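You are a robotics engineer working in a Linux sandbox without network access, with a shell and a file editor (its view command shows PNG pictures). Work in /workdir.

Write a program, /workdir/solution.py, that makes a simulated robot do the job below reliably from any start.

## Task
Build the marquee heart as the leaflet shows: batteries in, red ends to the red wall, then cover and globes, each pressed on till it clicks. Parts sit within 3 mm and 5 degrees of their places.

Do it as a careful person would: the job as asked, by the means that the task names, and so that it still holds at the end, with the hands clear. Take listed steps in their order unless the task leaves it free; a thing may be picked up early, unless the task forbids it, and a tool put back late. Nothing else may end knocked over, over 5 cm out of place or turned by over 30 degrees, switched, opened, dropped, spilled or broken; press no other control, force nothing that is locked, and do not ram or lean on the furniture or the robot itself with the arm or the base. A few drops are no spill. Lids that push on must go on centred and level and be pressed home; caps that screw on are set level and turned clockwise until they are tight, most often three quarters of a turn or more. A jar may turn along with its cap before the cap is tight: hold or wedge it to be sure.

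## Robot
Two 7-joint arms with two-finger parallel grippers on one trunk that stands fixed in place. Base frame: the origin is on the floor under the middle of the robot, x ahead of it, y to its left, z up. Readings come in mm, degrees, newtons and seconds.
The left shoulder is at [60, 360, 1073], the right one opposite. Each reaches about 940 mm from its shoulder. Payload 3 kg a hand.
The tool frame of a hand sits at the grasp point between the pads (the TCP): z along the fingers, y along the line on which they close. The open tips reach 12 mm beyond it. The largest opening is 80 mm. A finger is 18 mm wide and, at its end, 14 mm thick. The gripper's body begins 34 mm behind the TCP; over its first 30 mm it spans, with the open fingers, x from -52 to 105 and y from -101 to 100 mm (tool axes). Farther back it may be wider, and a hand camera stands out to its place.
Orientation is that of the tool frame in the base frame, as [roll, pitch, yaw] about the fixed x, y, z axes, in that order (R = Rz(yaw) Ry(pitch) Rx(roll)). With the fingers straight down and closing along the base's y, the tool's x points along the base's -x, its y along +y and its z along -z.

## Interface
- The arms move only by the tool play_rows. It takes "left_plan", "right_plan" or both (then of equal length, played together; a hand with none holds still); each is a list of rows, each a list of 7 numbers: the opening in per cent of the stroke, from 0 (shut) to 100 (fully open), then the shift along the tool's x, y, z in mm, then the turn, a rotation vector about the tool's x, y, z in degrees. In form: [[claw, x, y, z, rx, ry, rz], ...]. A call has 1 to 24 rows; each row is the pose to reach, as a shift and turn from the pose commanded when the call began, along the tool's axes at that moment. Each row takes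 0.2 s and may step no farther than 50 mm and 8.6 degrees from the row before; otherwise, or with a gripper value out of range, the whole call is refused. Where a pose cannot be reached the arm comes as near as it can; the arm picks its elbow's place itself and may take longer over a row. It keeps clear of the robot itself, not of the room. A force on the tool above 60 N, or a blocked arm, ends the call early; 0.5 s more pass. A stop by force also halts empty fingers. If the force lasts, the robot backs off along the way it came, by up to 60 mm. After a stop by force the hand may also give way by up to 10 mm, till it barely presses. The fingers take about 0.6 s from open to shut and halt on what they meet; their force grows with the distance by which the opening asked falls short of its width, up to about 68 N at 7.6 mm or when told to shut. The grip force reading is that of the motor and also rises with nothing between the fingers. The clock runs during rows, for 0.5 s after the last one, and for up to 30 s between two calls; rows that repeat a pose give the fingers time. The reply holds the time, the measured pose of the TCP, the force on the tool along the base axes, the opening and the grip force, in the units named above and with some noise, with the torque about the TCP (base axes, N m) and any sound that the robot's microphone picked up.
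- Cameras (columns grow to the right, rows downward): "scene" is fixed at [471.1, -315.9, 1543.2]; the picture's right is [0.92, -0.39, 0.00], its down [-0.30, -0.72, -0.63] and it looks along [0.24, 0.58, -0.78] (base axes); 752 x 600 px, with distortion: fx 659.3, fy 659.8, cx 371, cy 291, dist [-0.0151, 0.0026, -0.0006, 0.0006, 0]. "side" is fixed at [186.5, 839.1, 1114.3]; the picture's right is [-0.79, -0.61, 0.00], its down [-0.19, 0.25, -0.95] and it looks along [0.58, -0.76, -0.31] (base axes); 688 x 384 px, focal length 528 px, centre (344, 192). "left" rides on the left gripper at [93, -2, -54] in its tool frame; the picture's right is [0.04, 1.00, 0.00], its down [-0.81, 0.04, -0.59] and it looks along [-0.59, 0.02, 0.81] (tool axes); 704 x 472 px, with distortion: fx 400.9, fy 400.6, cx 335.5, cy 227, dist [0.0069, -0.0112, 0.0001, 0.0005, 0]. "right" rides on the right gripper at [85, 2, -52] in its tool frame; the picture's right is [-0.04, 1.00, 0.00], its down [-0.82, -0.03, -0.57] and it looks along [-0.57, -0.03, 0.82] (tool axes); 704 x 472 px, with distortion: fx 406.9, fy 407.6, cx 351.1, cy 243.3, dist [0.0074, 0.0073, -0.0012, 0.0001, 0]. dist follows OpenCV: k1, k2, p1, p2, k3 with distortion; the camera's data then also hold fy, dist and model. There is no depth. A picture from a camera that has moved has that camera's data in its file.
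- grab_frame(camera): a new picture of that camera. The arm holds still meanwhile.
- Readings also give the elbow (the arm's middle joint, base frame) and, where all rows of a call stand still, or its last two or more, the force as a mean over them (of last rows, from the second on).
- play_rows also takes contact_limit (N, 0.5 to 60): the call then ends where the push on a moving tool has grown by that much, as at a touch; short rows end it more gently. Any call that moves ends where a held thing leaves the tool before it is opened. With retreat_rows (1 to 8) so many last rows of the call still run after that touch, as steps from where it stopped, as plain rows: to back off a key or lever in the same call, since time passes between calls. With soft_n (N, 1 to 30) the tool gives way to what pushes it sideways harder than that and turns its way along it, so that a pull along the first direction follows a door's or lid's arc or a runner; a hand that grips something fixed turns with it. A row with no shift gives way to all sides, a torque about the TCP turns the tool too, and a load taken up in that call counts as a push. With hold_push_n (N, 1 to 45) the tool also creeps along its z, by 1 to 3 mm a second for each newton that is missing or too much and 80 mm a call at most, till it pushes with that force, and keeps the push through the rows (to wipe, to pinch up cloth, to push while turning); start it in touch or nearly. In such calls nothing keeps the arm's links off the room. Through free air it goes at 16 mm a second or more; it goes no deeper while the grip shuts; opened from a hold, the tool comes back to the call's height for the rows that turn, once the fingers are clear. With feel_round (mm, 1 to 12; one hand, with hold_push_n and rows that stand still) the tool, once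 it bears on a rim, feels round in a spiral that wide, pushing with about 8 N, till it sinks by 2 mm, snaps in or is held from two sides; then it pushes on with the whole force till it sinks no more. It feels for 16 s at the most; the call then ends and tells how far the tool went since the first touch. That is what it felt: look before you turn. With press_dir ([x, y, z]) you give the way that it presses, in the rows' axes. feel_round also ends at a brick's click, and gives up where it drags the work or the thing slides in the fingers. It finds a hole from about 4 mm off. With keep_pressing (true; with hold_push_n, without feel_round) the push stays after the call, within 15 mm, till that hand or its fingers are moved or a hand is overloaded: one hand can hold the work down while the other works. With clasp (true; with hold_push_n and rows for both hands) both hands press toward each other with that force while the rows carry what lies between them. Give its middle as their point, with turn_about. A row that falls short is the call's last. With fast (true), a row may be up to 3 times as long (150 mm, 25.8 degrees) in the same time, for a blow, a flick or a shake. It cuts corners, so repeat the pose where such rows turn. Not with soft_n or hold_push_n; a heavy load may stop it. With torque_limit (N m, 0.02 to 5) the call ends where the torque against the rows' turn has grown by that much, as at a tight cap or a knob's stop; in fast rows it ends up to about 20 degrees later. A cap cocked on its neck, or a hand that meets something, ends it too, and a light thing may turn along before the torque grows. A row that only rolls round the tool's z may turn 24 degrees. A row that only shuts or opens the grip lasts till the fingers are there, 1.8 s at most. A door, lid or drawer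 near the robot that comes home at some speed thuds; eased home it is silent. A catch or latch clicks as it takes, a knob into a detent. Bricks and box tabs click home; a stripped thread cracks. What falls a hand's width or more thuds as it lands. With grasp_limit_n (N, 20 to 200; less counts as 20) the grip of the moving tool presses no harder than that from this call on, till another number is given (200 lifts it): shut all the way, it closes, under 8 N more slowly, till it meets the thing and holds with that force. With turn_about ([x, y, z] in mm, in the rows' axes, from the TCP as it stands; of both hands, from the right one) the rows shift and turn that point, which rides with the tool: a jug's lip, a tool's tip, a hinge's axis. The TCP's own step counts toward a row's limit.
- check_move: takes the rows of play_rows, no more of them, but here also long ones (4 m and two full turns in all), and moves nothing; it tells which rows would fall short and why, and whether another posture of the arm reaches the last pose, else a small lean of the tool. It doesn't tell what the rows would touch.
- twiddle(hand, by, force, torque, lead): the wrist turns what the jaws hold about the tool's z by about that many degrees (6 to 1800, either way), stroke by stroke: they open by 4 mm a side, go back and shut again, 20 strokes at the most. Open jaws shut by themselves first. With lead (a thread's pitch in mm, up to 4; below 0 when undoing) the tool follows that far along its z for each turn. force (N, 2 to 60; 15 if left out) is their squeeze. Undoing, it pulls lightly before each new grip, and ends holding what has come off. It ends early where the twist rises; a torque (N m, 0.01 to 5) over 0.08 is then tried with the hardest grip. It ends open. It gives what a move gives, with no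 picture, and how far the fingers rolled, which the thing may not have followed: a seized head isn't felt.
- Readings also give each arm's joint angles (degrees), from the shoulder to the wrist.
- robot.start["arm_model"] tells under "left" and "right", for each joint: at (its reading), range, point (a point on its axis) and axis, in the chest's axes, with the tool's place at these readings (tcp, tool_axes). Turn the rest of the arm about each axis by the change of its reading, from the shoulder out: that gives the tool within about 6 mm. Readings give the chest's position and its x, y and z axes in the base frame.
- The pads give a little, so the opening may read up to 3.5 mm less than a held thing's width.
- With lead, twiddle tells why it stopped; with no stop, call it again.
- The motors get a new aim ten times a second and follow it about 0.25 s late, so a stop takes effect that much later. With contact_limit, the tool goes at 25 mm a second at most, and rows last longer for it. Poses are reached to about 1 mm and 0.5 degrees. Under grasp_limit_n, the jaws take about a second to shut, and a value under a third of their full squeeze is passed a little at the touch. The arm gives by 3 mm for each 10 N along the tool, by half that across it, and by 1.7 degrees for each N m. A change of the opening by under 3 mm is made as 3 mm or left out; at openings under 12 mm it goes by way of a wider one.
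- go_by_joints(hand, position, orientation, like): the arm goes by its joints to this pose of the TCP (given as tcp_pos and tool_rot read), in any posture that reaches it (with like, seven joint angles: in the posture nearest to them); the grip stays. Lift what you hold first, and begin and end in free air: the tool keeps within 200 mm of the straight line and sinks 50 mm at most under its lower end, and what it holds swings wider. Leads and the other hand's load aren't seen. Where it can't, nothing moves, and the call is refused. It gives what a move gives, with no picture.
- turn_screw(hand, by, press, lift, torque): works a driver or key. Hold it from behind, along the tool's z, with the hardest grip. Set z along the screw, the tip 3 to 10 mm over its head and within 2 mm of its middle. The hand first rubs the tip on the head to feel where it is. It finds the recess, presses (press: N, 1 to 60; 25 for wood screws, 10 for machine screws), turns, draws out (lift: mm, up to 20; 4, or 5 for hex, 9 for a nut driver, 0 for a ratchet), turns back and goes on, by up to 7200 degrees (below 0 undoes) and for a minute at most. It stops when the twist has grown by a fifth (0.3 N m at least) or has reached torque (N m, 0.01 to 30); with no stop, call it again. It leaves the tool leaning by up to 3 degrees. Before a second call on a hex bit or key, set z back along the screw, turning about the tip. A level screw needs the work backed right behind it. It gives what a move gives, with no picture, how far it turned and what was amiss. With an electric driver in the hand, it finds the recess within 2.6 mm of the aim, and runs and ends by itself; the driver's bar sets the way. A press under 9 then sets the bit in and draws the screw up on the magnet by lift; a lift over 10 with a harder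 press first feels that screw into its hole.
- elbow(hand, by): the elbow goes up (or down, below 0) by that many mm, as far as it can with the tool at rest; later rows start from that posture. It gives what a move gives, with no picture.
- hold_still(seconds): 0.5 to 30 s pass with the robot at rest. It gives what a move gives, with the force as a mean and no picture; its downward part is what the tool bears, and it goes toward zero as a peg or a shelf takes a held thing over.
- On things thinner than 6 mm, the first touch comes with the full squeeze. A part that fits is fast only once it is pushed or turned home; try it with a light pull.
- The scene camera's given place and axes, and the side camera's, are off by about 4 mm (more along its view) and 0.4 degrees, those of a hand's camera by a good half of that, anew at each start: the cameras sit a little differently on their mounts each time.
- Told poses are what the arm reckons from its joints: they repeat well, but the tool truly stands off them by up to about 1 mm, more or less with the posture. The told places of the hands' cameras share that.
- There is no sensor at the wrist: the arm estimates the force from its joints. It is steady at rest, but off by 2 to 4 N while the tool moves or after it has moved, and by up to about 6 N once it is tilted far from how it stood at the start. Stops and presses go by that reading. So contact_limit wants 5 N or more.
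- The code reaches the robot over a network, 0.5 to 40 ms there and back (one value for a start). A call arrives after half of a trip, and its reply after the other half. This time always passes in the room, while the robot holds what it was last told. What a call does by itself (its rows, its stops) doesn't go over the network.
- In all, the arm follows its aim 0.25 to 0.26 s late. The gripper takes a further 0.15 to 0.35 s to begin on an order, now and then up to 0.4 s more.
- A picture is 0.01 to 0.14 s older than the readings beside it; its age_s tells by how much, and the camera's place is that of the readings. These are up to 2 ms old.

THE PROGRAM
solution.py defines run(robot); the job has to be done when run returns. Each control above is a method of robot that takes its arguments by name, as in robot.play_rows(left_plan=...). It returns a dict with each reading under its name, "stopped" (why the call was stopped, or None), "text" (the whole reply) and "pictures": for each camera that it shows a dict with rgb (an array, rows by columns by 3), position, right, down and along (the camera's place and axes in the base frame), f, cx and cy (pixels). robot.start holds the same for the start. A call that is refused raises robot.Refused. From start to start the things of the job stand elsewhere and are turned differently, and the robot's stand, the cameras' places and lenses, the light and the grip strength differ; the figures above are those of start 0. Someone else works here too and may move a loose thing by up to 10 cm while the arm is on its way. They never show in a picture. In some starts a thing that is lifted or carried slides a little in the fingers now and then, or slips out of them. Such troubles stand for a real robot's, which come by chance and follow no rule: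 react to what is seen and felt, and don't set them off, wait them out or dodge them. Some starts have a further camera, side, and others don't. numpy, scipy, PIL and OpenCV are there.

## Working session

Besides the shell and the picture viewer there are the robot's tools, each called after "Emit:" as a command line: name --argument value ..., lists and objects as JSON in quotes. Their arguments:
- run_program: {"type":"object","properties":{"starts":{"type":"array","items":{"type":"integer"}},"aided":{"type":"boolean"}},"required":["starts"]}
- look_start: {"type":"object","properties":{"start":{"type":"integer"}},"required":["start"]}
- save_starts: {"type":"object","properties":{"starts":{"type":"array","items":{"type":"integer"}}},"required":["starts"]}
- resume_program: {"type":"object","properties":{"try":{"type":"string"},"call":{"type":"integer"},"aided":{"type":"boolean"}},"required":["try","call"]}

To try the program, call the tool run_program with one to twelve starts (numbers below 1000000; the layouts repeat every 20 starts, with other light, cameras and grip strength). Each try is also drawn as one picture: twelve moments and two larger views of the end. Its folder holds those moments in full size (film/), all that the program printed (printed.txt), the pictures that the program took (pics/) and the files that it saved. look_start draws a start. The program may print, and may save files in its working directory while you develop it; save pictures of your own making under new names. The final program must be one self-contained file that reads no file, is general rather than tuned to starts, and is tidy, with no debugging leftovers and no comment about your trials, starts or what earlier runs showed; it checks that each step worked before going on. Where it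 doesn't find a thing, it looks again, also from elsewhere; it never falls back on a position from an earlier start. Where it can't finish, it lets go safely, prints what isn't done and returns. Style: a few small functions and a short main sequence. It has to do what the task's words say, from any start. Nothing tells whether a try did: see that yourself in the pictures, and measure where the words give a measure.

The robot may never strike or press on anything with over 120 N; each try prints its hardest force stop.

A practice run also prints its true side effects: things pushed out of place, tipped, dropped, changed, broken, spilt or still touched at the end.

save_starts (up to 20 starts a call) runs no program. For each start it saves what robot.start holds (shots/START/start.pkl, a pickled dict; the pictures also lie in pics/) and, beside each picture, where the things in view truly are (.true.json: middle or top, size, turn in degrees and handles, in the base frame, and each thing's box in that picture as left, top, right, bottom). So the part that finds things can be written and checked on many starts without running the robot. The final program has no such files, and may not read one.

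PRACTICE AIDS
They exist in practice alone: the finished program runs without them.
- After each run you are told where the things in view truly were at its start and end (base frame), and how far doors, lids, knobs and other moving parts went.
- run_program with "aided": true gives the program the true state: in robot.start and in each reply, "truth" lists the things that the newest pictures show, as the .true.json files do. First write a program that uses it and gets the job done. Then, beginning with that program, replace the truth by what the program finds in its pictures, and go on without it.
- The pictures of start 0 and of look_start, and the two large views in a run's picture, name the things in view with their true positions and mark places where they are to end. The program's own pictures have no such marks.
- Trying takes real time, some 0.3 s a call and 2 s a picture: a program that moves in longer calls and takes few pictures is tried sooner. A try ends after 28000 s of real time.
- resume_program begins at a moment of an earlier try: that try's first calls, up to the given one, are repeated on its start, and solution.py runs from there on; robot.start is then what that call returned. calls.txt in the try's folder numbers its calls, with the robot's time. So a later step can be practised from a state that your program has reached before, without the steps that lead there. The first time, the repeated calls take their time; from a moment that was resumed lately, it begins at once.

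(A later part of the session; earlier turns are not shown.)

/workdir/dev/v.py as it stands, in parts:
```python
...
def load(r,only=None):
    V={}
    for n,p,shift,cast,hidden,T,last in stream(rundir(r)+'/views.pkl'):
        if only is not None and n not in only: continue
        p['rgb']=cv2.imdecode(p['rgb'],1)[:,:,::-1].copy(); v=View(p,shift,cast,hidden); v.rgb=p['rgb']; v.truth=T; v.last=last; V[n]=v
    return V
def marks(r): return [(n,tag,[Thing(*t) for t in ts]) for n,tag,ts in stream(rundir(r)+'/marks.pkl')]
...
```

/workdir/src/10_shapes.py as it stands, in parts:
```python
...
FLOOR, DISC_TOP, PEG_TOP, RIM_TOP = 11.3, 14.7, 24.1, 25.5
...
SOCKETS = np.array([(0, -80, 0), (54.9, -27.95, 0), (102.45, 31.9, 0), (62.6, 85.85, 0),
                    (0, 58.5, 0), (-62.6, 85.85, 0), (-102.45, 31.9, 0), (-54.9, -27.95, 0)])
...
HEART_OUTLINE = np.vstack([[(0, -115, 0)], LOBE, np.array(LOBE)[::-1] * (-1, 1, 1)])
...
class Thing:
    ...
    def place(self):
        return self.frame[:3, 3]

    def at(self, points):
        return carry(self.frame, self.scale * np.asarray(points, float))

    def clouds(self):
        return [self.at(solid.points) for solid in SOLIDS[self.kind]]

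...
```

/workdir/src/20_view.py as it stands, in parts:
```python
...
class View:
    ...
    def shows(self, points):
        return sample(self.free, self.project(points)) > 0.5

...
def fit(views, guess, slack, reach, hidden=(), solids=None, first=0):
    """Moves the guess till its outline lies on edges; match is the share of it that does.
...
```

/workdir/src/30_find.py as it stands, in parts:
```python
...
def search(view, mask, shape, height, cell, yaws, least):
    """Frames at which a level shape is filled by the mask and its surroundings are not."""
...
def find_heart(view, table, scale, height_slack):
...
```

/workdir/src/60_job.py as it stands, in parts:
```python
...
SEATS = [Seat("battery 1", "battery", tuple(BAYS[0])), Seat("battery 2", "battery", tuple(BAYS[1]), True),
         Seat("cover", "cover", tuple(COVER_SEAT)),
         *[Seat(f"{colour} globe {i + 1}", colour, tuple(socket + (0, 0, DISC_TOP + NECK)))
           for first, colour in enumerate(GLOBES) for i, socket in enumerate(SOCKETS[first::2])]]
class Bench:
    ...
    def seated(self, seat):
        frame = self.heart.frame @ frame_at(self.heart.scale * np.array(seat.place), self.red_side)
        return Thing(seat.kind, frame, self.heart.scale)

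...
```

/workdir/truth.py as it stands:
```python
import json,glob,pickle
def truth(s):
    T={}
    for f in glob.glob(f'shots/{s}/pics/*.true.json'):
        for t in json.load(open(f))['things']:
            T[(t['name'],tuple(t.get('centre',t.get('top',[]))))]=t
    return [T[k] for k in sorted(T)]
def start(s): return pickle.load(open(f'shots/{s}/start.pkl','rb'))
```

```bash
cd /workdir && cat src/60_job.py; cat build.py; cat dev/debug.py
```

```text
# ---------------------------------------------------------------- the job

TRAVEL = 105  # the height above the table at which a hand crosses it
EASY_REACH = 868  # from a shoulder, along the table
NUDGES = np.vstack([(0, 0, 0), -ring(1.2, 6), -ring(2.4, 8)])
HELD_PUSH, HARDEST_PUSH = 20, 52  # newtons; the jaws hold the first, the second takes the fingertips
STATIONS = [(690, 210, 1150), (520, 380, 1130), (740, 60, 1060), (720, 480, 1080), (560, 120, 1060)]
# Heights above the seat: where a part comes to its mouth, above which it has not found it, and
# where a battery rests before it is pressed.
ENTRY = {"battery": 10.5, "cover": RIM_TOP + 3.5 - FLOOR, "white": PEG_TOP - DISC_TOP, "gold": PEG_TOP - DISC_TOP}
JAMMED = {"battery": 8.5, "cover": 7.5, "white": 7.5, "gold": 7.5}
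ON_CLIPS = 6.5
RESTING = {"battery": BATTERY_ON_REST, "cover": COVER_HALF[2], "white": GLOBE_IN_HOLDER, "gold": GLOBE_IN_HOLDER}

# The steps in the leaflet's order. A cramped seat has no room for the fingers beside its part.
Seat = namedtuple("Seat", "name kind place cramped", defaults=[False])
SEATS = [Seat("battery 1", "battery", tuple(BAYS[0])), Seat("battery 2", "battery", tuple(BAYS[1]), True),
         Seat("cover", "cover", tuple(COVER_SEAT)),
         *[Seat(f"{colour} globe {i + 1}", colour, tuple(socket + (0, 0, DISC_TOP + NECK)))
           for first, colour in enumerate(GLOBES) for i, socket in enumerate(SOCKETS[first::2])]]


class Bench:
    def __init__(self, robot):
        self.link = Link(robot)
        self.arms = [Arm(self.link, "left"), Arm(self.link, "right")]
        self.heart, self.red_side, self.loose, self.done = None, None, [], []
        self.home = self.astray = None  # where the part in work came from, and where it left the hand

    def seated(self, seat):
        frame = self.heart.frame @ frame_at(self.heart.scale * np.array(seat.place), self.red_side)
        return Thing(seat.kind, frame, self.heart.scale)

    def park(self, arm):
        parked = hand_at((560, 560 * arm.sign, 1130), 30 * arm.sign, 20)
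        if norm((parked - arm.tool)[:3, 3]) > 20:
            arm.travel(parked, 880)
        if arm.wound_up:
            arm.unwind()

    def go(self, arm, goal):
        for other in self.arms:
            if other is not arm or arm.wound_up:
                self.park(other)
        arm.travel(goal, self.heart.place[2] + TRAVEL if self.heart else 0)

    def look_at(self, arm, place, height, aside=0):
        heading = arm.outward(place)
        tool = hand_at(place + (0, 0, height), heading, 28) @ frame_at((0, aside, 0))
        while arm.stretch(tool) > 690:
            tool = moved(tool, carry(frame_at(yaw=heading), (-10, 0, 0)))
        self.go(arm, tool)
        return arm.look()

    def nearer(self, place):
        return min(self.arms, key=lambda arm: norm(place - arm.shoulder))

    def measure_heart(self, heart):
        """Gets the kit's size, the table's height and the red wall's side from two closer views."""
        views = [self.look_at(self.nearer(heart.place), heart.place, 180, aside) for aside in (80, -80)]
        heart = best_fit(views[:1], heart, (20, 20, 30, 0, 0, 5, 0), 12)
        for reach in (8, 2):
            heart = fit(views, heart, (20, 20, 30, 0, 0, 5, 0.1), reach)
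        self.red_side = red_wall_side(views, heart)
        note("measured", heart, "red", self.red_side, "** RED" * bool(self.red_side), views=views)  #D
        return heart if heart.match > 0.6 else None

    def lacking(self, kind):
        needed = sum(seat.kind == kind and seat not in self.done for seat in SEATS)
        parts = filter(None, [*self.loose, self.astray, *(arm.held for arm in self.arms)])
        return needed - sum(part.kind == kind for part in parts)

    def spot(self, view, kinds):
        """Brings the list of loose parts up to date with what this view shows."""
        finders = {FINDERS[kind] for kind in kinds}
        found = [thing for finder in finders for thing in finder(view, self.heart)
                 if not any(seat.kind == thing.kind and norm(thing.place - self.seated(seat).place) < 20 for seat in self.done)]
        self.loose = distinct(self.loose + found)

    def survey(self):
        """Looks from one station after another till the heart and all loose parts are found."""
        heart, views = None, []
        for (x, y, z), arm in product(STATIONS, self.arms):
            station = hand_at((x, y * arm.sign, z), 0, 33)
            self.go(arm, station)
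            views.append(arm.look())
            if not heart and self.heart:
                heart = find_heart(views[-1], self.heart.place[2], self.heart.scale, 0)
            elif not heart:
                heart = find_heart(views[-1], 740, 1.0, 25)
                heart = heart and self.measure_heart(heart)
            self.heart = heart or self.heart
            while heart and views:
                last = views[-1]  #D
                self.spot(views.pop(), [kind for kind in FINDERS if self.lacking(kind) > 0])
                note("survey", *self.loose, views=[last])  #D
            if heart and all(self.lacking(kind) <= 0 for kind in FINDERS):
                return
        if not heart:
            raise Miss("the heart is not to be seen")

    def relief(self, without=None):
        return Relief(self.heart, self.loose + [self.seated(seat) for seat in self.done if seat.kind != "battery"], without)

    def choose(self, seat):
        """The part for this seat that also leaves the other seats of its kind a part in reach."""
        seats = [seat] + [other for other in SEATS if other.kind == seat.kind and other not in [seat, *self.done]]
        parts = [part for part in self.loose if part.kind == seat.kind][:len(seats)]
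        if not parts:
            raise Miss("no such part is to be seen")
        relief = self.relief()
        places = [options(self.arms, self.seated(seat), relief) for seat in seats]
        plans = {part: [joined(picks, place) for place in places]
                 for part in parts for picks in [options(self.arms, part, self.relief(part))]}
        order = min(permutations(parts), key=lambda order: sum(plans[part][i].cost for i, part in enumerate(order)))
        plan = plans[order[0]][0]
        note("==", seat.name, plan.arm.side, plan.cost, [(plan.arm.twist(t), plan.arm.stretch(t)) for t in plan[2:]], np.degrees(np.arcsin(plan.pick[2, 0])))  #D
        if plan.cost > 3 * UNFIT:
            raise Miss("neither hand can bring the part to its seat")
        return order[0], plan

    def close_look(self, part, plan):
        """Looks at the part twice on the way down to it and tells where it truly is."""
        arm, held = plan.arm, inv(plan.pick) @ part.frame
        arm.opening = FULL_OPEN
        self.go(arm, raised(plan.pick, 75))
        views = [arm.look()]
        found = [thing for thing in distinct(FINDERS[part.kind](views[0], self.heart))
                 if thing.kind == part.kind and norm(thing.place - part.place) < 15]
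        note("near", *found, views=views)  #D
        if not found:
            raise Miss("the part is no longer there")
        part = part.put(lined_up(part, found[0].frame))
        arm.move(raised(part.frame @ inv(held), 28), 20)
        views.append(arm.look())
        solids, turn = SOLIDS[part.kind][:1], 5 * (part.kind not in GLOBES)
        part = best_fit(views, part, (5, 5, 5, 0, 0, turn, 0), 1.5, solids=solids)
        ray, rise = part.place - views[1].place, self.heart.at((0, 0, RESTING[part.kind]))[2] - part.place[2]
        if abs(rise) < 3.5:
            resting = part.put(moved(part.frame, ray * rise / ray[2]))
            part = best_fit(views[1:], resting, (5, 5, 0.2, 0, 0, turn, 0.003), 1.5, solids=solids)
        note("pick", part, rise, part.scale / self.heart.scale, views=views)  #D
        if part.match < 0.5 or norm(turn_between(part.frame @ inv(held), plan.pick)) > 12:
            raise Miss("the part has moved")
        return part.put(part.frame, self.heart.scale), part.frame @ inv(held)

    def grab(self, arm, part, tool):
        width = width_of(part, tool)
        arm.grip(width + 8)
        arm.move(tool, 5, contact_limit=12)
        if arm.tool[2, 3] > tool[2, 3] + 3:
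            raise Miss("a finger stands on something")
        arm.settle(tool)
        held = inv(arm.tool) @ part.frame
        held[1, 3] = 0
        arm.grip(0)
        note("width", arm.reading("grip_width"), width)  #D
        if not width / 2 < arm.reading("grip_width") < width + 2:
            arm.grip(width + 8)
            raise Miss("the jaws did not close on the part")
        arm.held, self.astray = part.put(held), None
        arm.move(raised(arm.tool, 20), 7)
        return arm

    def release(self, arm, gap):
        self.astray = arm.held.put(arm.tool @ arm.held.frame)
        arm.let_go(gap)

    def pick(self, seat):
        part, plan = self.choose(seat)
        self.loose.remove(part)
        self.home, tool = self.close_look(part, plan)
        return self.grab(plan.arm, self.home, tool)

    def seek(self):
        """Looks for the part that is astray, first under the place where it left the hand."""
        known = self.loose + [self.seated(seat) for seat in self.done]
        for shift in np.vstack([(0, 0, 0), ring(130, 6)]):
            place = np.r_[self.astray.place[:2], self.heart.place[2]] + shift
            view = self.look_at(self.nearer(place), place, 180)
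            note("seek", *find_astray(view, self.heart, self.astray.kind), views=[view])  #D
            for part in find_astray(view, self.heart, self.astray.kind):
                if all(other.kind != part.kind or norm((part.place - other.place)[:2]) > 12 for other in known):
                    views = [self.look_at(self.nearer(part.place), part.place, 70, aside) for aside in (45, -45)]
                    part = how_it_lies(views, part, part.place - view.place)
                    note("** lies", part, views=views)  #D
                    if part.match > 0.6:
                        return part
        self.astray = None
        raise Miss("the part is not to be seen where it fell")

    def better_places(self, part):
        """Where to lay a part that cannot go straight to its seat; a globe is righted on the cover."""
        if part.kind not in GLOBES:
            return [self.home]
        top = self.heart.at(COVER_SEAT + (0, 0, COVER_HALF[2]))
        return [part.put(frame_at(top + (0, 0, part.scale * NECK))),
                part.put(frame_at(top + (0, 0, part.scale * BALL), self.nearer(top).outward(top), -LYING))]

    def take_up(self, part, plans):
        """Tries plan after plan till the fingers get hold of the part; gives that plan."""
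        for plan in sorted((plan for plan in plans if plan.cost < 3 * UNFIT), key=lambda plan: plan.cost):
            note("** take", plan.cost, plan.arm.side, plan.place if isinstance(plan.place, Thing) else "seat", plan.arm.twist(plan.pick), plan.arm.stretch(plan.pick), np.degrees(np.arcsin(plan.pick[2, :2])), width_of(part, plan.pick), carry(inv(plan.pick), part.place))  #D
            self.go(plan.arm, raised(plan.pick, 35))
            with suppress(Miss):
                self.grab(plan.arm, part, plan.pick)
                return plan
        raise Miss("the part lies where no hand can take it")

    def retrieve(self, seat):
        """Takes up the part that is astray and gives the arm that holds it, unless it stands at its seat."""
        for _ in range(4):
            part, seated, relief = self.seek(), self.seated(seat), self.relief()
            askew = norm(turn_between(part.frame, lined_up(part, seated.frame)))
            if askew < 10 and (abs(part.place - seated.place) < (3, 3, JAMMED[part.kind])).all():
                return None
            direct = joined(options(self.arms, part, relief), options(self.arms, seated, relief))
            plan = self.take_up(part, [direct, *makeshifts(self.arms, part, self.better_places(part), relief)])
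            if plan is direct:
                return plan.arm
            self.put_down(plan.arm, plan.place)
        raise Miss("the part cannot be set right")

    def track_heart(self, view, hidden):
        heart = best_fit([view], self.heart, (8, 8, 1, 0, 0, 4, 0), 5,
                         hidden + [cloud for seat in self.done for cloud in self.seated(seat).clouds()])
        note("heart", heart, heart.place - self.heart.place, views=[view])  #D
        if heart.match < 0.6:
            raise Miss("the heart has moved")
        self.heart = heart

    def put_down(self, arm, spot):
        """Lowers the held part at that spot till it touches, and lets go."""
        tool = placing(arm, arm.held.frame, spot, self.relief())[1]
        self.go(arm, raised(tool, 30))
        arm.settle(raised(tool, 15))
        arm.glide(raised(tool, -15), 2, contact_limit=6)
        self.release(arm, 8)

    def aim(self, arm, seat, nudge):
        """Brings the held part over its seat, looking at both; gives the tool's frame at the seat."""
        cost, tool = placing(arm, arm.held.frame, self.seated(seat), self.relief())
        if cost > 3 * UNFIT:
            self.put_down(arm, self.home)
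            raise Miss("the seat is out of reach with this hold")
        self.go(arm, raised(tool, 45))
        arm.held.match = 0
        for height in (ENTRY[seat.kind] + 7, ENTRY[seat.kind] + 3):
            view = arm.look()
            held = find_in_hand(view.within(arm.tool), arm.held)
            note("held", held.place, held.place - arm.held.place, held.put(arm.tool @ held.frame), "tilt", norm(turn_between(held.frame, arm.held.frame)), arm.reading("grip_width"), "** slid" * bool(norm(turn_between(held.frame, arm.held.frame)) > 1 or norm(held.place - arm.held.place) > 2.5), views=[view])  #D
            if held.match > max(arm.held.match - 0.1, 0.45):
                arm.held = held
            if not arm.held.match:
                self.put_down(arm, self.home)
                raise Miss("the part does not sit right in the hand")
            held = arm.held
            self.track_heart(view, held.put(arm.tool @ held.frame).clouds())
            tool = lined_up(held.put(tool @ held.frame), self.seated(seat).frame) @ inv(held.frame) @ frame_at(nudge)
            arm.settle(raised(tool, height))
        return tool

    def enter(self, arm, seat, clicks):
        """Lowers the held part into its seat, each time a little aside if it lands on an edge."""
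        for nudge in NUDGES:
            tool = self.aim(arm, seat, nudge)
            rest, height = arm.push, tool[2, 3]
            note("goal", tool[:3, 3], "rest", rest, "** nudge" * bool(nudge.any()), nudge)  #D
            arm.glide(raised(tool, ON_CLIPS * seat.cramped), 2, contact_limit=10)
            if not seat.cramped:
                arm.press(rest + 8, height - 2.5, clicks)
            if arm.tool[2, 3] < height + JAMMED[seat.kind] or self.link.clicks >= clicks:
                return rest, height
        raise Miss("the part does not find its seat")

    def set_on(self, arm, seat):
        """Sets the held part in its seat, pushes as hard as the jaws allow and lets go."""
        clicks = self.link.clicks + 1
        rest, height = self.enter(arm, seat, clicks)
        if seat.cramped:
            arm.settle(raised(arm.tool, 3.5))  # so that the opening jaw passes over the neighbour
        else:
            arm.press(rest + HELD_PUSH, height - 2.5, clicks)
            arm.ease_to(rest + 5)
        self.release(arm, 3.6 if seat.cramped else 7)

    def press_home(self, seat):
        """Sees that the part stands at its seat, and pushes it down with the shut fingertips."""
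        arm, tool = pressing(self.arms, self.seated(seat), self.relief())
        arm.opening = 0
        self.go(arm, raised(tool, 40))
        view = arm.look()
        self.track_heart(view, self.seated(seat).clouds())
        part = self.seated(seat)
        seen = best_fit([view], part, (2, 2, 5, 0, 0, 0, 0), 4)
        note("after", seen, seen.place - part.place, arm.side, "lean", np.degrees(np.arcsin(tool[2, 0])), arm.twist(tool), arm.stretch(tool), views=[view])  #D
        if seen.match < 0.4 or norm((seen.place - part.place)[:2]) > 7:
            raise Miss("the part does not stand at its seat")
        touching = fingertips_on(part, tool)
        arm.settle(raised(touching, 12))
        rest, clicks = arm.push, self.link.clicks + 1
        arm.glide(touching, 2, contact_limit=10)
        arm.press(rest + HARDEST_PUSH, touching[2, 3] - 2.5, clicks)
        arm.ease_to(rest)
        arm.glide(raised(arm.tool, 35), 8)

    def secure(self, seats):
        """Presses the newest part, and then any that may have popped off, till all have clicked."""
        for seat in seats[-1:] * 2 + [seat for seat in reversed(seats) if seat.kind != "battery"]:
            if self.link.clicks < len(seats):
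                self.press_home(seat)
        if self.link.clicks < len(seats):
            raise Miss("the part does not click home")
        self.done, self.link.clicks, self.astray = seats, len(seats), None

    def install(self, seat):
        arm = next((arm for arm in self.arms if arm.held), None)
        arm = arm or (self.retrieve(seat) if self.astray else self.pick(seat))
        if arm:
            self.set_on(arm, seat)
        self.secure([*self.done, seat])
        note("after snap")  #D

    def draw_near(self, seat):
        """Slides the heart a little by its cover if a socket lies at the end of the arms' reach."""
        cover = self.seated(seat)
        way = max(((self.nearer(socket).shoulder - socket) * (1, 1, 0) for socket in self.heart.at(SOCKETS)), key=norm)
        if norm(way) > EASY_REACH:
            holds = options(self.arms, cover, Relief(self.heart, self.loose))
            (arm, *_), (_, tool) = min(holds.items(), key=lambda hold: hold[1][0])
            arm.opening = min(width_of(cover, tool) + 12, FULL_OPEN)
            self.go(arm, raised(tool, 30))
            arm.move(tool, 5, contact_limit=12)
            arm.grip(0)
            arm.glide(moved(tool, way / norm(way) * min(norm(way) - EASY_REACH + 10, 36)), 4, contact_limit=20)
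            self.heart = self.heart.put(moved(self.heart.frame, (arm.tool - tool)[:3, 3] * (1, 1, 0)))
            note("** slid heart", (arm.tool - tool)[:3, 3], arm.reading("wrist_force"))  #D
            arm.let_go(7)
            self.track_heart(arm.look(), [])
        self.secure(self.done)

    def recover(self):
        """After a miss: feels whether a part is still in the hand, and looks for everything anew."""
        for arm in self.arms:
            if arm.held:
                arm.grip(0)
                if arm.reading("grip_width") < 8:
                    self.release(arm, FULL_OPEN)
                    note("** dropped", views=[arm.look()])  #D
        if not self.astray:
            self.loose = []
        self.survey()

    def insist(self, step, seat):
        for attempt in range(5):
            try:
                if attempt:
                    self.recover()
                return step(seat)
            except Miss as miss:
                note("MISS", miss)  #D
                print(f"{seat.name}: {miss}")
        raise Miss(f"no way on at the {seat.name}")

    def wake(self):
        """Raises both hands and measures their cameras on the way to the parking places."""
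        for arm in self.arms:
            arm.move(hand_at((560, 330 * arm.sign, 1120), 180, 0))
        for arm in self.arms:
            arm.calibrate([hand_at((x, y * arm.sign, 1130), heading * arm.sign, lean)
                           for x, y, heading, lean in ((620, 330, 130, 0), (660, 400, 80, 15), (560, 560, 30, 20))])

    def leave(self):
        for arm in self.arms:
            if arm.held:
                with suppress(Miss):
                    self.put_down(arm, self.home)
        for arm in self.arms:
            with suppress(Miss):
                self.park(arm)


def run(robot):
    bench = Bench(robot)
    try:
        bench.wake()
        bench.survey()
        for seat in SEATS:
            bench.insist(bench.install, seat)
            if seat.kind == "cover":
                bench.insist(bench.draw_near, seat)
    except Miss as miss:
        note("SAY", miss)  #D
        print(f"Not done ({miss}):", ", ".join(seat.name for seat in SEATS if seat not in bench.done))
    bench.leave()
import sys,glob,re
s=''.join(open(f).read() for f in sorted(glob.glob('/workdir/src/*.py')))
if 'final' in sys.argv: s=''.join(l for l in s.splitlines(True) if not l.rstrip().endswith('#D'))
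else:
    for f in sys.argv[1:]: s+='\n'+open(f).read()
    s+=open('/workdir/dev/debug.py').read()
compile(s,'s','exec'); open('/workdir/solution.py','w').write(s); print(len(s.splitlines()),'lines')


# ---- development only
import pickle as _pk, traceback as _tb, time as _time
_LOG = dict(calls=0, t=0, n=0, truth=[], pics=0); _OUT = open("notes.txt", "w")
_NAMES = {'heart': 'marquee heart', 'cover': 'battery cover', 'white': 'white globe', 'gold': 'gold globe', 'battery': 'battery'}
def _fmt(x):
    if isinstance(x, Thing):
        s = f"{x.kind}{_fmt(x.place)} y{bearing(x.frame[:, 0]):.1f} m{x.match:.2f}" + (f" s{x.scale:.3f}" if x.kind == 'heart' else '')
        if abs(x.frame[2, 2]) < .9995: s += f" up{_fmt(x.frame[:3, 2] * 10)}"
        T = [t for t in _LOG['truth'] if t['name'] == _NAMES.get(x.kind) and 'centre' in t]
        if T:
            p = x.at({'heart': (0, 0, 12.75), 'white': (0, 0, -4.93), 'gold': (0, 0, -4.93)}.get(x.kind, (0, 0, 0)))
            t = min(T, key=lambda t: norm(p - t['centre'])); s += f" err{_fmt(p - t['centre'])}"
        return s
    if isinstance(x, (np.ndarray, list, tuple)) and np.ndim(x): return "[" + " ".join(_fmt(v) for v in x) + "]"
    if isinstance(x, (float, np.floating, np.ndarray)): return f"{x:.2f}" if abs(x) < 1.5 else f"{x:.1f}"
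    return str(x)
def note(*a, views=()):
    tags = []
    for v in views:
        tags.append(f"#{v.pic}")
        with open("marks.pkl", "ab") as f: _pk.dump((v.pic, str(a[0]), [(t.kind, t.frame, t.scale, t.match) for t in a if isinstance(t, Thing)]), f)
    print(f"c{_LOG['calls']} t{_LOG['t']:.0f}", *map(_fmt, a), *tags, file=_OUT, flush=True)
_vinit = View.__init__
def _init(self, picture, shift, cast, hidden):
    _vinit(self, picture, shift, cast, hidden); self.pic = _LOG['pics']
    p = dict(picture); p['rgb'] = cv2.imencode('.jpg', p['rgb'][:, :, ::-1], [cv2.IMWRITE_JPEG_QUALITY, 98, cv2.IMWRITE_JPEG_SAMPLING_FACTOR, cv2.IMWRITE_JPEG_SAMPLING_FACTOR_444])[1]
    with open("views.pkl", "ab") as f: _pk.dump((self.pic, p, shift, cast, hidden, _LOG['truth'], _LOG.get('last')), f)
View.__init__ = _init
class _Spy:
    def __init__(s, r): s._r = r; s.start = r.start; s.Refused = r.Refused; s._f = open("moves.txt", "w")
    def __getattr__(s, n):
        def call(**k):
            r = getattr(s._r, n)(**k); _LOG['calls'] += 1; _LOG['t'] = r.get('t', _LOG['t'])
            if n == 'grab_frame': _LOG['truth'] = r.get('truth') or []; _LOG['pics'] += 1
            else: _LOG['last'] = {a: b for a, b in r.items() if a.startswith(('left_', 'right_'))}
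            for h in ('left', 'right'):
                if h + '_plan' in k:
                    print(f"c{_LOG['calls']} t{r['t']}", h[0], len(k[h + '_plan']), _fmt(k[h + '_plan'][-1]), {a: b for a, b in k.items() if 'plan' not in a} or '', '->', *[_fmt(r[h + '_' + q]) for q in ('tcp_pos', 'tool_rot', 'wrist_force', 'grip_width')], 'j7', r[h + '_joint angles'][6], r['stopped'] or '', r.get('heard') or '', file=s._f, flush=True)
            if r.get('heard') not in (None, '', 'snap') or (r.get('stopped') and 'contact_limit' not in k): note('!!', r.get('heard'), r.get('stopped'))
            return r
        return call
_run = run
def run(robot):
    try: _run(_Spy(robot))
    except Exception: note(_tb.format_exc()); print(_tb.format_exc()[-300:])
    note('end cpu', _time.process_time())
```

```bash
cd /workdir && cat dev/v.py; cat dev/sum.py; cat dev/r.sh; cat dev/m11.py; grep -n "heart is not\|survey" runs/039_*/notes.txt | cut -c1-90 | tail -40; ls runs | tail -5
```

```text
"""python3 dev/v.py RUN cols scale n n:zoom ...  overlay of the marks on the program's pictures"""
import sys; sys.path.insert(0,'/workdir'); sys.path.insert(0,'/workdir/dev')
from t1 import *
def stream(f):
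    if not glob.glob(f): return
    with open(f,'rb') as h:
        while True:
            try: yield pickle.load(h)
            except EOFError: return
def rundir(r): return sorted(glob.glob(f'/workdir/runs/*_start{r}'))[-1] if str(r).isdigit() else sorted(glob.glob(f'/workdir/runs/{r}*'))[-1]
def load(r,only=None):
    V={}
    for n,p,shift,cast,hidden,T,last in stream(rundir(r)+'/views.pkl'):
        if only is not None and n not in only: continue
        p['rgb']=cv2.imdecode(p['rgb'],1)[:,:,::-1].copy(); v=View(p,shift,cast,hidden); v.rgb=p['rgb']; v.truth=T; v.last=last; V[n]=v
    return V
def marks(r): return [(n,tag,[Thing(*t) for t in ts]) for n,tag,ts in stream(rundir(r)+'/marks.pkl')]
if __name__=='__main__':
    r=sys.argv[1]; ims=[]; M=marks(r)
    V=load(r,[int(a.split(':')[0]) for a in sys.argv[4:]])
    for a in sys.argv[4:]:
        n,*z=a.split(':'); v=V[int(n)]; ts=[t for m,tag,x in M if m==int(n) for t in x]
        k=int(z[0].rstrip('n')) if z else 1
        im=draw(v,v.rgb,[] if z and z[0].endswith('n') else ts,k)
        if k>1:
            x,y=(v.project(ts[-1].place)*k).astype(int) if len(z)<2 else (int(z[1])*k,int(z[2])*k); h,w=v.rgb.shape[:2]
            x=int(np.clip(x-w//2,0,im.shape[1]-w)); y=int(np.clip(y-h//2,0,im.shape[0]-h)); im=im[y:y+h,x:x+w].copy()
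        cv2.putText(im,n,(4,18),0,.6,(0,0,255),2); ims.append(im)
    cv2.imwrite('/workdir/tmp/a.png',mont(ims,int(sys.argv[2]),float(sys.argv[3])))
"""compact summary of runs: python3 dev/sum.py 008 [-v]"""
import sys,glob,re
for d in sorted(glob.glob(f'/workdir/runs/{sys.argv[1]}*'),key=lambda d:int(d.split('start')[1])):
    L=open(d+'/notes.txt').read().splitlines(); T='\n'.join(L)
    f=lambda pat:[float(x) for x in re.findall(pat,T)]
    mn=lambda pat:'%.2f'%min(f(pat),default=-1)
    print(d.split('/')[-1],'snaps',T.count('after snap'),L[-1],'| min match pick',mn(r' pick .* m(\d\S+)'),'held',mn(r' held .*? m([\d.]+)'),'heart',mn(r' heart heart.* m(\d\S+)'),'after',mn(r' after .* m(\d\S+)'),'s',re.findall(r'measured.* s(\S+)',T))
    seat=''; hi=[]
    for l in L:
        if ' == ' in l: seat=re.sub(r'(\w)\w*( globe)? ?',r'\1',l.split(' == ')[1].split(' left')[0].split(' right')[0]); 
        if re.search(r'MISS|!!|Error|SAY|\*\*',l): print('    ',seat,l[:230])
        if ' press ' in l:
            P=[(float(a),float(b)) for a,b in re.findall(r'(-?[\d.]+)/(-?\d+)',l)]
            j=max([b for a,b in P if a>5.5],default=-9)
            hi.append(f"{seat}:{P[0][0]:.0f}"+(f"J{j:.0f}" if j>-9 else '')+f">{P[-1][0]:.0f}/{P[-1][1]:.0f}"+('x' if 'NOCLICK' in l else ''))
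    if '-v' in sys.argv: print('    ',*hi)
d=$(ls -d /workdir/runs/$1* | tail -1); grep -E "\*\*|MISS|neck|==|Error|File|!!|SAY|end cpu" $d/notes.txt | grep -vE "MISS let fall|\*\* dropped" | sed 's/ t[0-9]* / /; s/\*\* //' | sed -E "/ take /s/ m[01]\.[0-9]+( up[^]]*])?( err[^]]*])?//" | cut -c1-${2:-170}

# drops each part once on its way (development only)
_aim = Bench.aim; _dropped = set(); _rng = None
def _aim2(self, arm, seat, nudge):
    global _rng
    _rng = _rng or np.random.default_rng(int(self.heart.place[0]) // 10 + SEED)
    if seat.name not in _dropped and SEATS.index(seat) in DROPS:
        _dropped.add(seat.name)
        tool = placing(arm, arm.held.frame, self.seated(seat), self.relief())[1]; z = self.heart.place[2] + TRAVEL
        f = min(_rng.uniform(0, 1.15), 1)
        arm.move(raised(arm.tool, z - arm.tool[2, 3]), 20)
        way = (tool - arm.tool)[:3, 3] * (1, 1, 0)
        goal = moved(arm.tool, way * f, (0, 0, f * arm.sign * (arm.twist(tool) - arm.twist(arm.tool)))) if f < 1 else raised(tool, z - tool[2, 3])
        arm.move(moved(goal, -way / norm(way) * 30 * (f < 1)))
        arm.opening = min(80, arm.reading("grip_width") + 8)
        arm.glide(moved(goal, way / norm(way) * 20 * (f < 1)), 10)
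        arm.grip(0)
        note("** let fall at", f)
        raise Miss("let fall")
    return _aim(self, arm, seat, nudge)
Bench.aim = _aim2
SEED, DROPS = 0, range(11)
_insist = Bench.insist
def _insist2(self, step, seat):
    try: return _insist(self, step, seat)
    except Miss:
        note("** GAVE UP", seat.name)
        if seat.kind not in GLOBES: raise
        self.astray = None
Bench.insist = _insist2
235:c846 t1168 survey gold[839.7 -29.1 774.6] y0.0 m1.00 err[1.7 -1.10 2.5] gold[779.5 -23
236:c846 t1168 survey gold[839.7 -29.1 774.6] y0.0 m1.00 err[1.7 -1.10 2.5] gold[779.5 -23
237:c850 t1177 survey gold[839.7 -29.1 774.6] y0.0 m1.00 err[1.7 -1.10 2.5] gold[779.5 -23
238:c854 t1185 survey gold[839.7 -29.1 774.6] y0.0 m1.00 err[1.7 -1.10 2.5] gold[779.5 -23
239:c858 t1191 survey gold[839.7 -29.1 774.6] y0.0 m1.00 err[1.7 -1.10 2.5] gold[779.5 -23
240:c862 t1197 survey gold[839.7 -29.1 774.6] y0.0 m1.00 err[1.7 -1.10 2.5] gold[779.5 -23
241:c866 t1204 survey gold[839.7 -29.1 774.6] y0.0 m1.00 err[1.7 -1.10 2.5] gold[779.5 -23
242:c870 t1213 survey gold[839.7 -29.1 774.6] y0.0 m1.00 err[1.7 -1.10 2.5] gold[779.5 -23
265:c961 t1326 survey gold[915.3 -106.5 768.2] y0.0 m0.72 err[-2.7 2.5 9.1] #149
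266:c961 t1326 survey gold[915.3 -106.5 768.2] y0.0 m0.72 err[-2.7 2.5 9.1] #148
267:c961 t1326 survey gold[915.3 -106.5 768.2] y0.0 m0.72 err[-2.7 2.5 9.1] #147
268:c961 t1326 survey gold[915.3 -106.5 768.2] y0.0 m0.72 err[-2.7 2.5 9.1] #146
269:c961 t1326 survey gold[915.3 -106.5 768.2] y0.0 m0.72 err[-2.7 2.5 9.1] #145
290:c1040 t1441 survey gold[916.4 -107.3 766.2] y0.0 m0.75 err[-1.6 1.7 7.1] #173
291:c1040 t1441 survey gold[916.4 -107.3 766.2] y0.0 m0.75 err[-1.6 1.7 7.1] #172
292:c1040 t1441 survey gold[916.4 -107.3 766.2] y0.0 m0.75 err[-1.6 1.7 7.1] #171
293:c1040 t1441 survey gold[918.6 -116.1 768.5] y0.0 m0.88 err[0.55 -7.1 9.4] #170
294:c1040 t1441 survey gold[918.6 -116.1 768.5] y0.0 m0.88 err[0.55 -7.1 9.4] gold[914.9 -
297:c1079 t1513 MISS the heart is not to be seen
298:c1099 t1548 survey gold[916.8 -107.2 766.3] y0.0 m0.70 err[-1.17 1.8 7.2] #188
299:c1099 t1548 survey gold[916.8 -107.2 766.3] y0.0 m0.70 err[-1.17 1.8 7.2] #187
300:c1099 t1548 survey gold[916.8 -107.2 766.3] y0.0 m0.70 err[-1.17 1.8 7.2] #186
301:c1099 t1548 survey gold[918.7 -116.2 768.6] y0.0 m0.88 err[0.75 -7.2 9.5] #185
302:c1099 t1548 survey gold[918.7 -116.2 768.6] y0.0 m0.88 err[0.75 -7.2 9.5] gold[915.1 -
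308:c1118 t1581 survey gold[917.2 -107.1 766.7] y0.0 m0.62 err[-0.84 1.9 7.6] #193
309:c1118 t1581 survey gold[917.2 -107.1 766.7] y0.0 m0.62 err[-0.84 1.9 7.6] #192
310:c1118 t1581 survey gold[917.2 -107.1 766.7] y0.0 m0.62 err[-0.84 1.9 7.6] #191
311:c1118 t1581 survey gold[917.8 -115.9 768.7] y0.0 m0.81 err[-0.17 -6.9 9.6] #190
312:c1118 t1581 survey gold[917.8 -115.9 768.7] y0.0 m0.81 err[-0.17 -6.9 9.6] gold[914.8 
315:c1137 t1613 survey gold[916.6 -106.8 766.8] y0.0 m0.64 err[-1.40 2.2 7.7] #198
316:c1137 t1613 survey gold[916.6 -106.8 766.8] y0.0 m0.64 err[-1.40 2.2 7.7] #197
317:c1137 t1613 survey gold[916.6 -106.8 766.8] y0.0 m0.64 err[-1.40 2.2 7.7] #196
318:c1137 t1613 survey gold[918.2 -116.0 768.8] y0.0 m0.88 err[0.22 -7.0 9.7] #195
319:c1137 t1613 survey gold[918.2 -116.0 768.8] y0.0 m0.88 err[0.22 -7.0 9.7] gold[915.2 -
322:c1156 t1646 survey gold[915.6 -106.6 767.5] y0.0 m0.75 err[-2.4 2.4 8.4] #203
323:c1156 t1646 survey gold[915.6 -106.6 767.5] y0.0 m0.75 err[-2.4 2.4 8.4] #202
324:c1156 t1646 survey gold[915.6 -106.6 767.5] y0.0 m0.75 err[-2.4 2.4 8.4] #201
325:c1156 t1646 survey gold[918.4 -116.0 768.9] y0.0 m0.81 err[0.37 -7.0 9.9] #200
326:c1156 t1646 survey gold[918.4 -116.0 768.9] y0.0 m0.81 err[0.37 -7.0 9.9] gold[915.2 -
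329:c1195 t1712 MISS the heart is not to be seen
034_start248
036_start242
037_start238
038_start238
039_start238
```

```bash
cd /workdir && grep -n -B6 -A6 "heart is not" runs/039_*/notes.txt | cut -c1-160
```

```text
291-c1040 t1441 survey gold[916.4 -107.3 766.2] y0.0 m0.75 err[-1.6 1.7 7.1] #172
292-c1040 t1441 survey gold[916.4 -107.3 766.2] y0.0 m0.75 err[-1.6 1.7 7.1] #171
293-c1040 t1441 survey gold[918.6 -116.1 768.5] y0.0 m0.88 err[0.55 -7.1 9.4] #170
294-c1040 t1441 survey gold[918.6 -116.1 768.5] y0.0 m0.88 err[0.55 -7.1 9.4] gold[914.9 -101.8 770.7] y0.0 m0.76 err[-3.1 7.2 11.6] #169
295-c1040 t1441 == gold globe 3 right 1746.0 [[0.89 727.0] [39.5 610.1]] 31.0
296-c1040 t1441 MISS neither hand can bring the part to its seat
297:c1079 t1513 MISS the heart is not to be seen
298-c1099 t1548 survey gold[916.8 -107.2 766.3] y0.0 m0.70 err[-1.17 1.8 7.2] #188
299-c1099 t1548 survey gold[916.8 -107.2 766.3] y0.0 m0.70 err[-1.17 1.8 7.2] #187
300-c1099 t1548 survey gold[916.8 -107.2 766.3] y0.0 m0.70 err[-1.17 1.8 7.2] #186
301-c1099 t1548 survey gold[918.7 -116.2 768.6] y0.0 m0.88 err[0.75 -7.2 9.5] #185
302-c1099 t1548 survey gold[918.7 -116.2 768.6] y0.0 m0.88 err[0.75 -7.2 9.5] gold[915.1 -103.0 769.2] y0.0 m0.71 err[-2.9 6.0 10.1] #184
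303-c1099 t1548 == gold globe 3 right 1782.8 [[0.87 727.1] [39.4 610.0]] 31.0
--
323-c1156 t1646 survey gold[915.6 -106.6 767.5] y0.0 m0.75 err[-2.4 2.4 8.4] #202
324-c1156 t1646 survey gold[915.6 -106.6 767.5] y0.0 m0.75 err[-2.4 2.4 8.4] #201
325-c1156 t1646 survey gold[918.4 -116.0 768.9] y0.0 m0.81 err[0.37 -7.0 9.9] #200
326-c1156 t1646 survey gold[918.4 -116.0 768.9] y0.0 m0.81 err[0.37 -7.0 9.9] gold[915.2 -102.8 769.5] y0.0 m0.66 err[-2.8 6.2 10.4] #199
327-c1156 t1646 == gold globe 4 right 1663.1 [[0.89 726.8] [-12.2 554.8]] 31.0
328-c1156 t1646 MISS neither hand can bring the part to its seat
329:c1195 t1712 MISS the heart is not to be seen
330-c1195 t1712 ** GAVE UP gold globe 4
331-c1196 t1715 end cpu 224.7
```

```bash
cd /workdir && python3 build.py && cat dev/t1.py | head -30; cat > dev/t30.py <<'E'
import sys; sys.path.insert(0,'/workdir/dev')
from v import *
V=load('039_',range(169,214)); M=marks('039_')
H=[ts[0] for n,tag,ts in M if tag=='heart'][-1]; print(H.place,H.scale)
b=Bench.__new__(Bench); b.heart=H; b.red_side=0
hid=[c for s in SEATS[:9] for c in b.seated(s).clouds()]
import time
for n,v in V.items():
    t=time.time(); h=find_heart(v,H.place[2],H.scale,0); t=time.time()-t
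    mask, shape = v.mask("pink"), (H.scale + 0.02) * HEART_OUTLINE
    fr=[f for yaw in range(0,360,30) for f in search(v,mask,shape,H.place[2]+RIM_TOP,5,range(yaw,yaw+30,6),0.45)[:2]]
    fr2=[f for yaw in range(0,360,30) for f in search(v,mask,shape,H.place[2]+RIM_TOP,5,range(yaw,yaw+30,6),0.3)[:2]]
    a=fit([v],H,(5,5,0,0,0,3,0),2); c=fit([v],H,(5,5,0,0,0,3,0),2,hid)
    print(n,h and (round(h.match,2),np.round(h.place-H.place,1)),len(fr),len(fr2),v.shows(H.at(SOCKETS)).sum(),round(a.match,2),round(c.match,2),round(t,1))
E
python3 dev/t30.py
```

```text
1221 lines
import sys,glob,pickle,time; sys.path.insert(0,'.')
exec(''.join(open(f).read() for f in sorted(glob.glob('src/[123]*.py'))))
from truth import truth,start
from mont import mont
np.set_printoptions(precision=1,suppress=True,linewidth=170)
def draw(v,rgb,things,k=1):
    im=cv2.resize(rgb[:,:,::-1],None,fx=k,fy=k,interpolation=cv2.INTER_CUBIC)
    e=cv2.resize((v.free-cv2.erode(v.free,np.ones((3,3)))),None,fx=k,fy=k)>.7; im[e]=(0,255,255)
    for t in things:
        for c in t.clouds():
            for p in outline(v,c)[1]: cv2.circle(im,tuple(np.rint((p+.5)*k-.5).astype(int)),0 if k==1 else 1,(255,0,0) if t.match>.5 else (0,0,255),-1)
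        cv2.putText(im,f'{t.kind[:2]}{t.match:.2f}',tuple((v.project(t.place)*k).astype(int)),0,.45,(0,90,0),1)
    return im
if __name__=='__main__':
  if sys.argv[1]=='pads':
    D=[]
    for s in range(40):
        st=start(s)
        for h in ('left','right'):
            p=st['pictures'][h]; r=st[h+'_tool_rot']; tool=frame_at(st[h+'_tcp_pos'],r[2],r[1],r[0])
            d,m=camera_shift(View(p,0,colour_cast(p['rgb']),[]),tool,80); D.append([*d,m])
    D=np.array(D); np.set_printoptions(precision=2); print(D.mean(0),D.std(0),np.sort(D[:,3])[:10])
    for s in range(40,50):
        L=pickle.load(open(f'runs/005_start{s}/log.pkl','rb'))
        for h in ('left','right'):
            D=[]
            for l in L:
                if l['side']!=h: continue
                tool=np.eye(4);tool[:3,:3]=l['rot'];tool[:3,3]=l['pos']
                d,m=camera_shift(View(l['pic'],0,np.ones(3),[]),tool,l['w']); D.append([*d,m])
[ 698.  -157.5  741.1] 1.0323127226106308Traceback (most recent call last):
  File "/workdir/dev/t30.py", line 5, in <module>
    b=Bench.__new__(Bench); b.heart=H; b.red_side=0
      ^^^^^
NameError: name 'Bench' is not defined
```

```bash
cd /workdir && sed -i "2a exec(''.join(open(f).read() for f in sorted(glob.glob('src/[456]*.py'))))" dev/t30.py && python3 dev/t30.py; python3 dev/v.py 039_ 3 .6 174 175 176 177 178 179
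```

```text
[ 698.  -157.5  741.1] 1.0323127226106308
169 None 16 22 6 0.6 0.97 0.8
170 None 5 12 8 0.38 1.0 0.6
171 None 10 12 0 0.0 0.0 0.5
172 None 4 12 8 0.45 0.94 0.7
173 (np.float64(0.53), array([-1.1,  0.3,  0. ])) 4 24 8 0.53 0.96 0.5
174 None 15 21 6 0.6 0.98 0.8
175 None 5 12 8 0.35 0.94 0.6
176 None 10 12 0 0.0 0.0 0.5
177 None 4 12 8 0.44 0.95 0.7
178 None 3 24 7 0.55 0.97 0.2
179 None 2 11 7 0.47 0.99 0.4
180 None 16 21 0 0.0 0.0 0.8
181 None 0 8 7 0.52 0.99 0.1
182 None 8 14 6 0.58 0.99 0.4
183 None 5 12 8 0.41 0.98 0.7
184 None 17 22 6 0.59 0.97 0.8
185 None 5 12 8 0.36 0.99 0.7
186 None 10 12 0 0.0 0.0 0.5
187 None 4 12 8 0.44 0.91 0.7
188 (np.float64(0.55), array([-1.2,  0.2,  0. ])) 3 24 7 0.55 0.96 0.4
189 None 17 23 6 0.6 1.0 0.8
190 None 5 12 8 0.37 0.97 0.6
191 None 10 12 0 0.0 0.0 0.5
192 None 3 12 8 0.46 0.95 0.7
193 (np.float64(0.55), array([-1. ,  0.1,  0. ])) 4 24 7 0.56 0.98 0.5
194 None 16 22 6 0.6 0.99 0.8
195 None 5 12 8 0.35 0.95 0.5
196 None 10 12 0 0.0 0.0 0.5
197 None 4 12 8 0.45 0.94 0.7
198 (np.float64(0.55), array([-0.9,  0.1,  0. ])) 4 24 7 0.55 0.94 0.5
199 None 17 23 6 0.57 0.97 0.8
200 None 5 12 8 0.36 0.93 0.3
201 None 10 12 0 0.0 0.0 0.5
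202 None 4 12 8 0.45 0.94 0.6
203 (np.float64(0.6), array([-1.2, -0. ,  0. ])) 5 19 7 0.6 1.0 0.5
204 None 16 21 6 0.61 0.99 0.7
205 None 5 12 8 0.34 0.97 0.6
206 None 10 12 0 0.0 0.0 0.5
207 None 4 12 8 0.45 0.95 0.7
208 None 3 24 7 0.55 0.99 0.2
209 None 2 11 7 0.47 0.98 0.6
210 None 16 21 0 0.0 0.0 0.7
211 None 0 8 7 0.47 0.99 0.1
212 None 9 15 6 0.58 0.99 0.4
213 None 5 12 8 0.38 0.95 0.7
```

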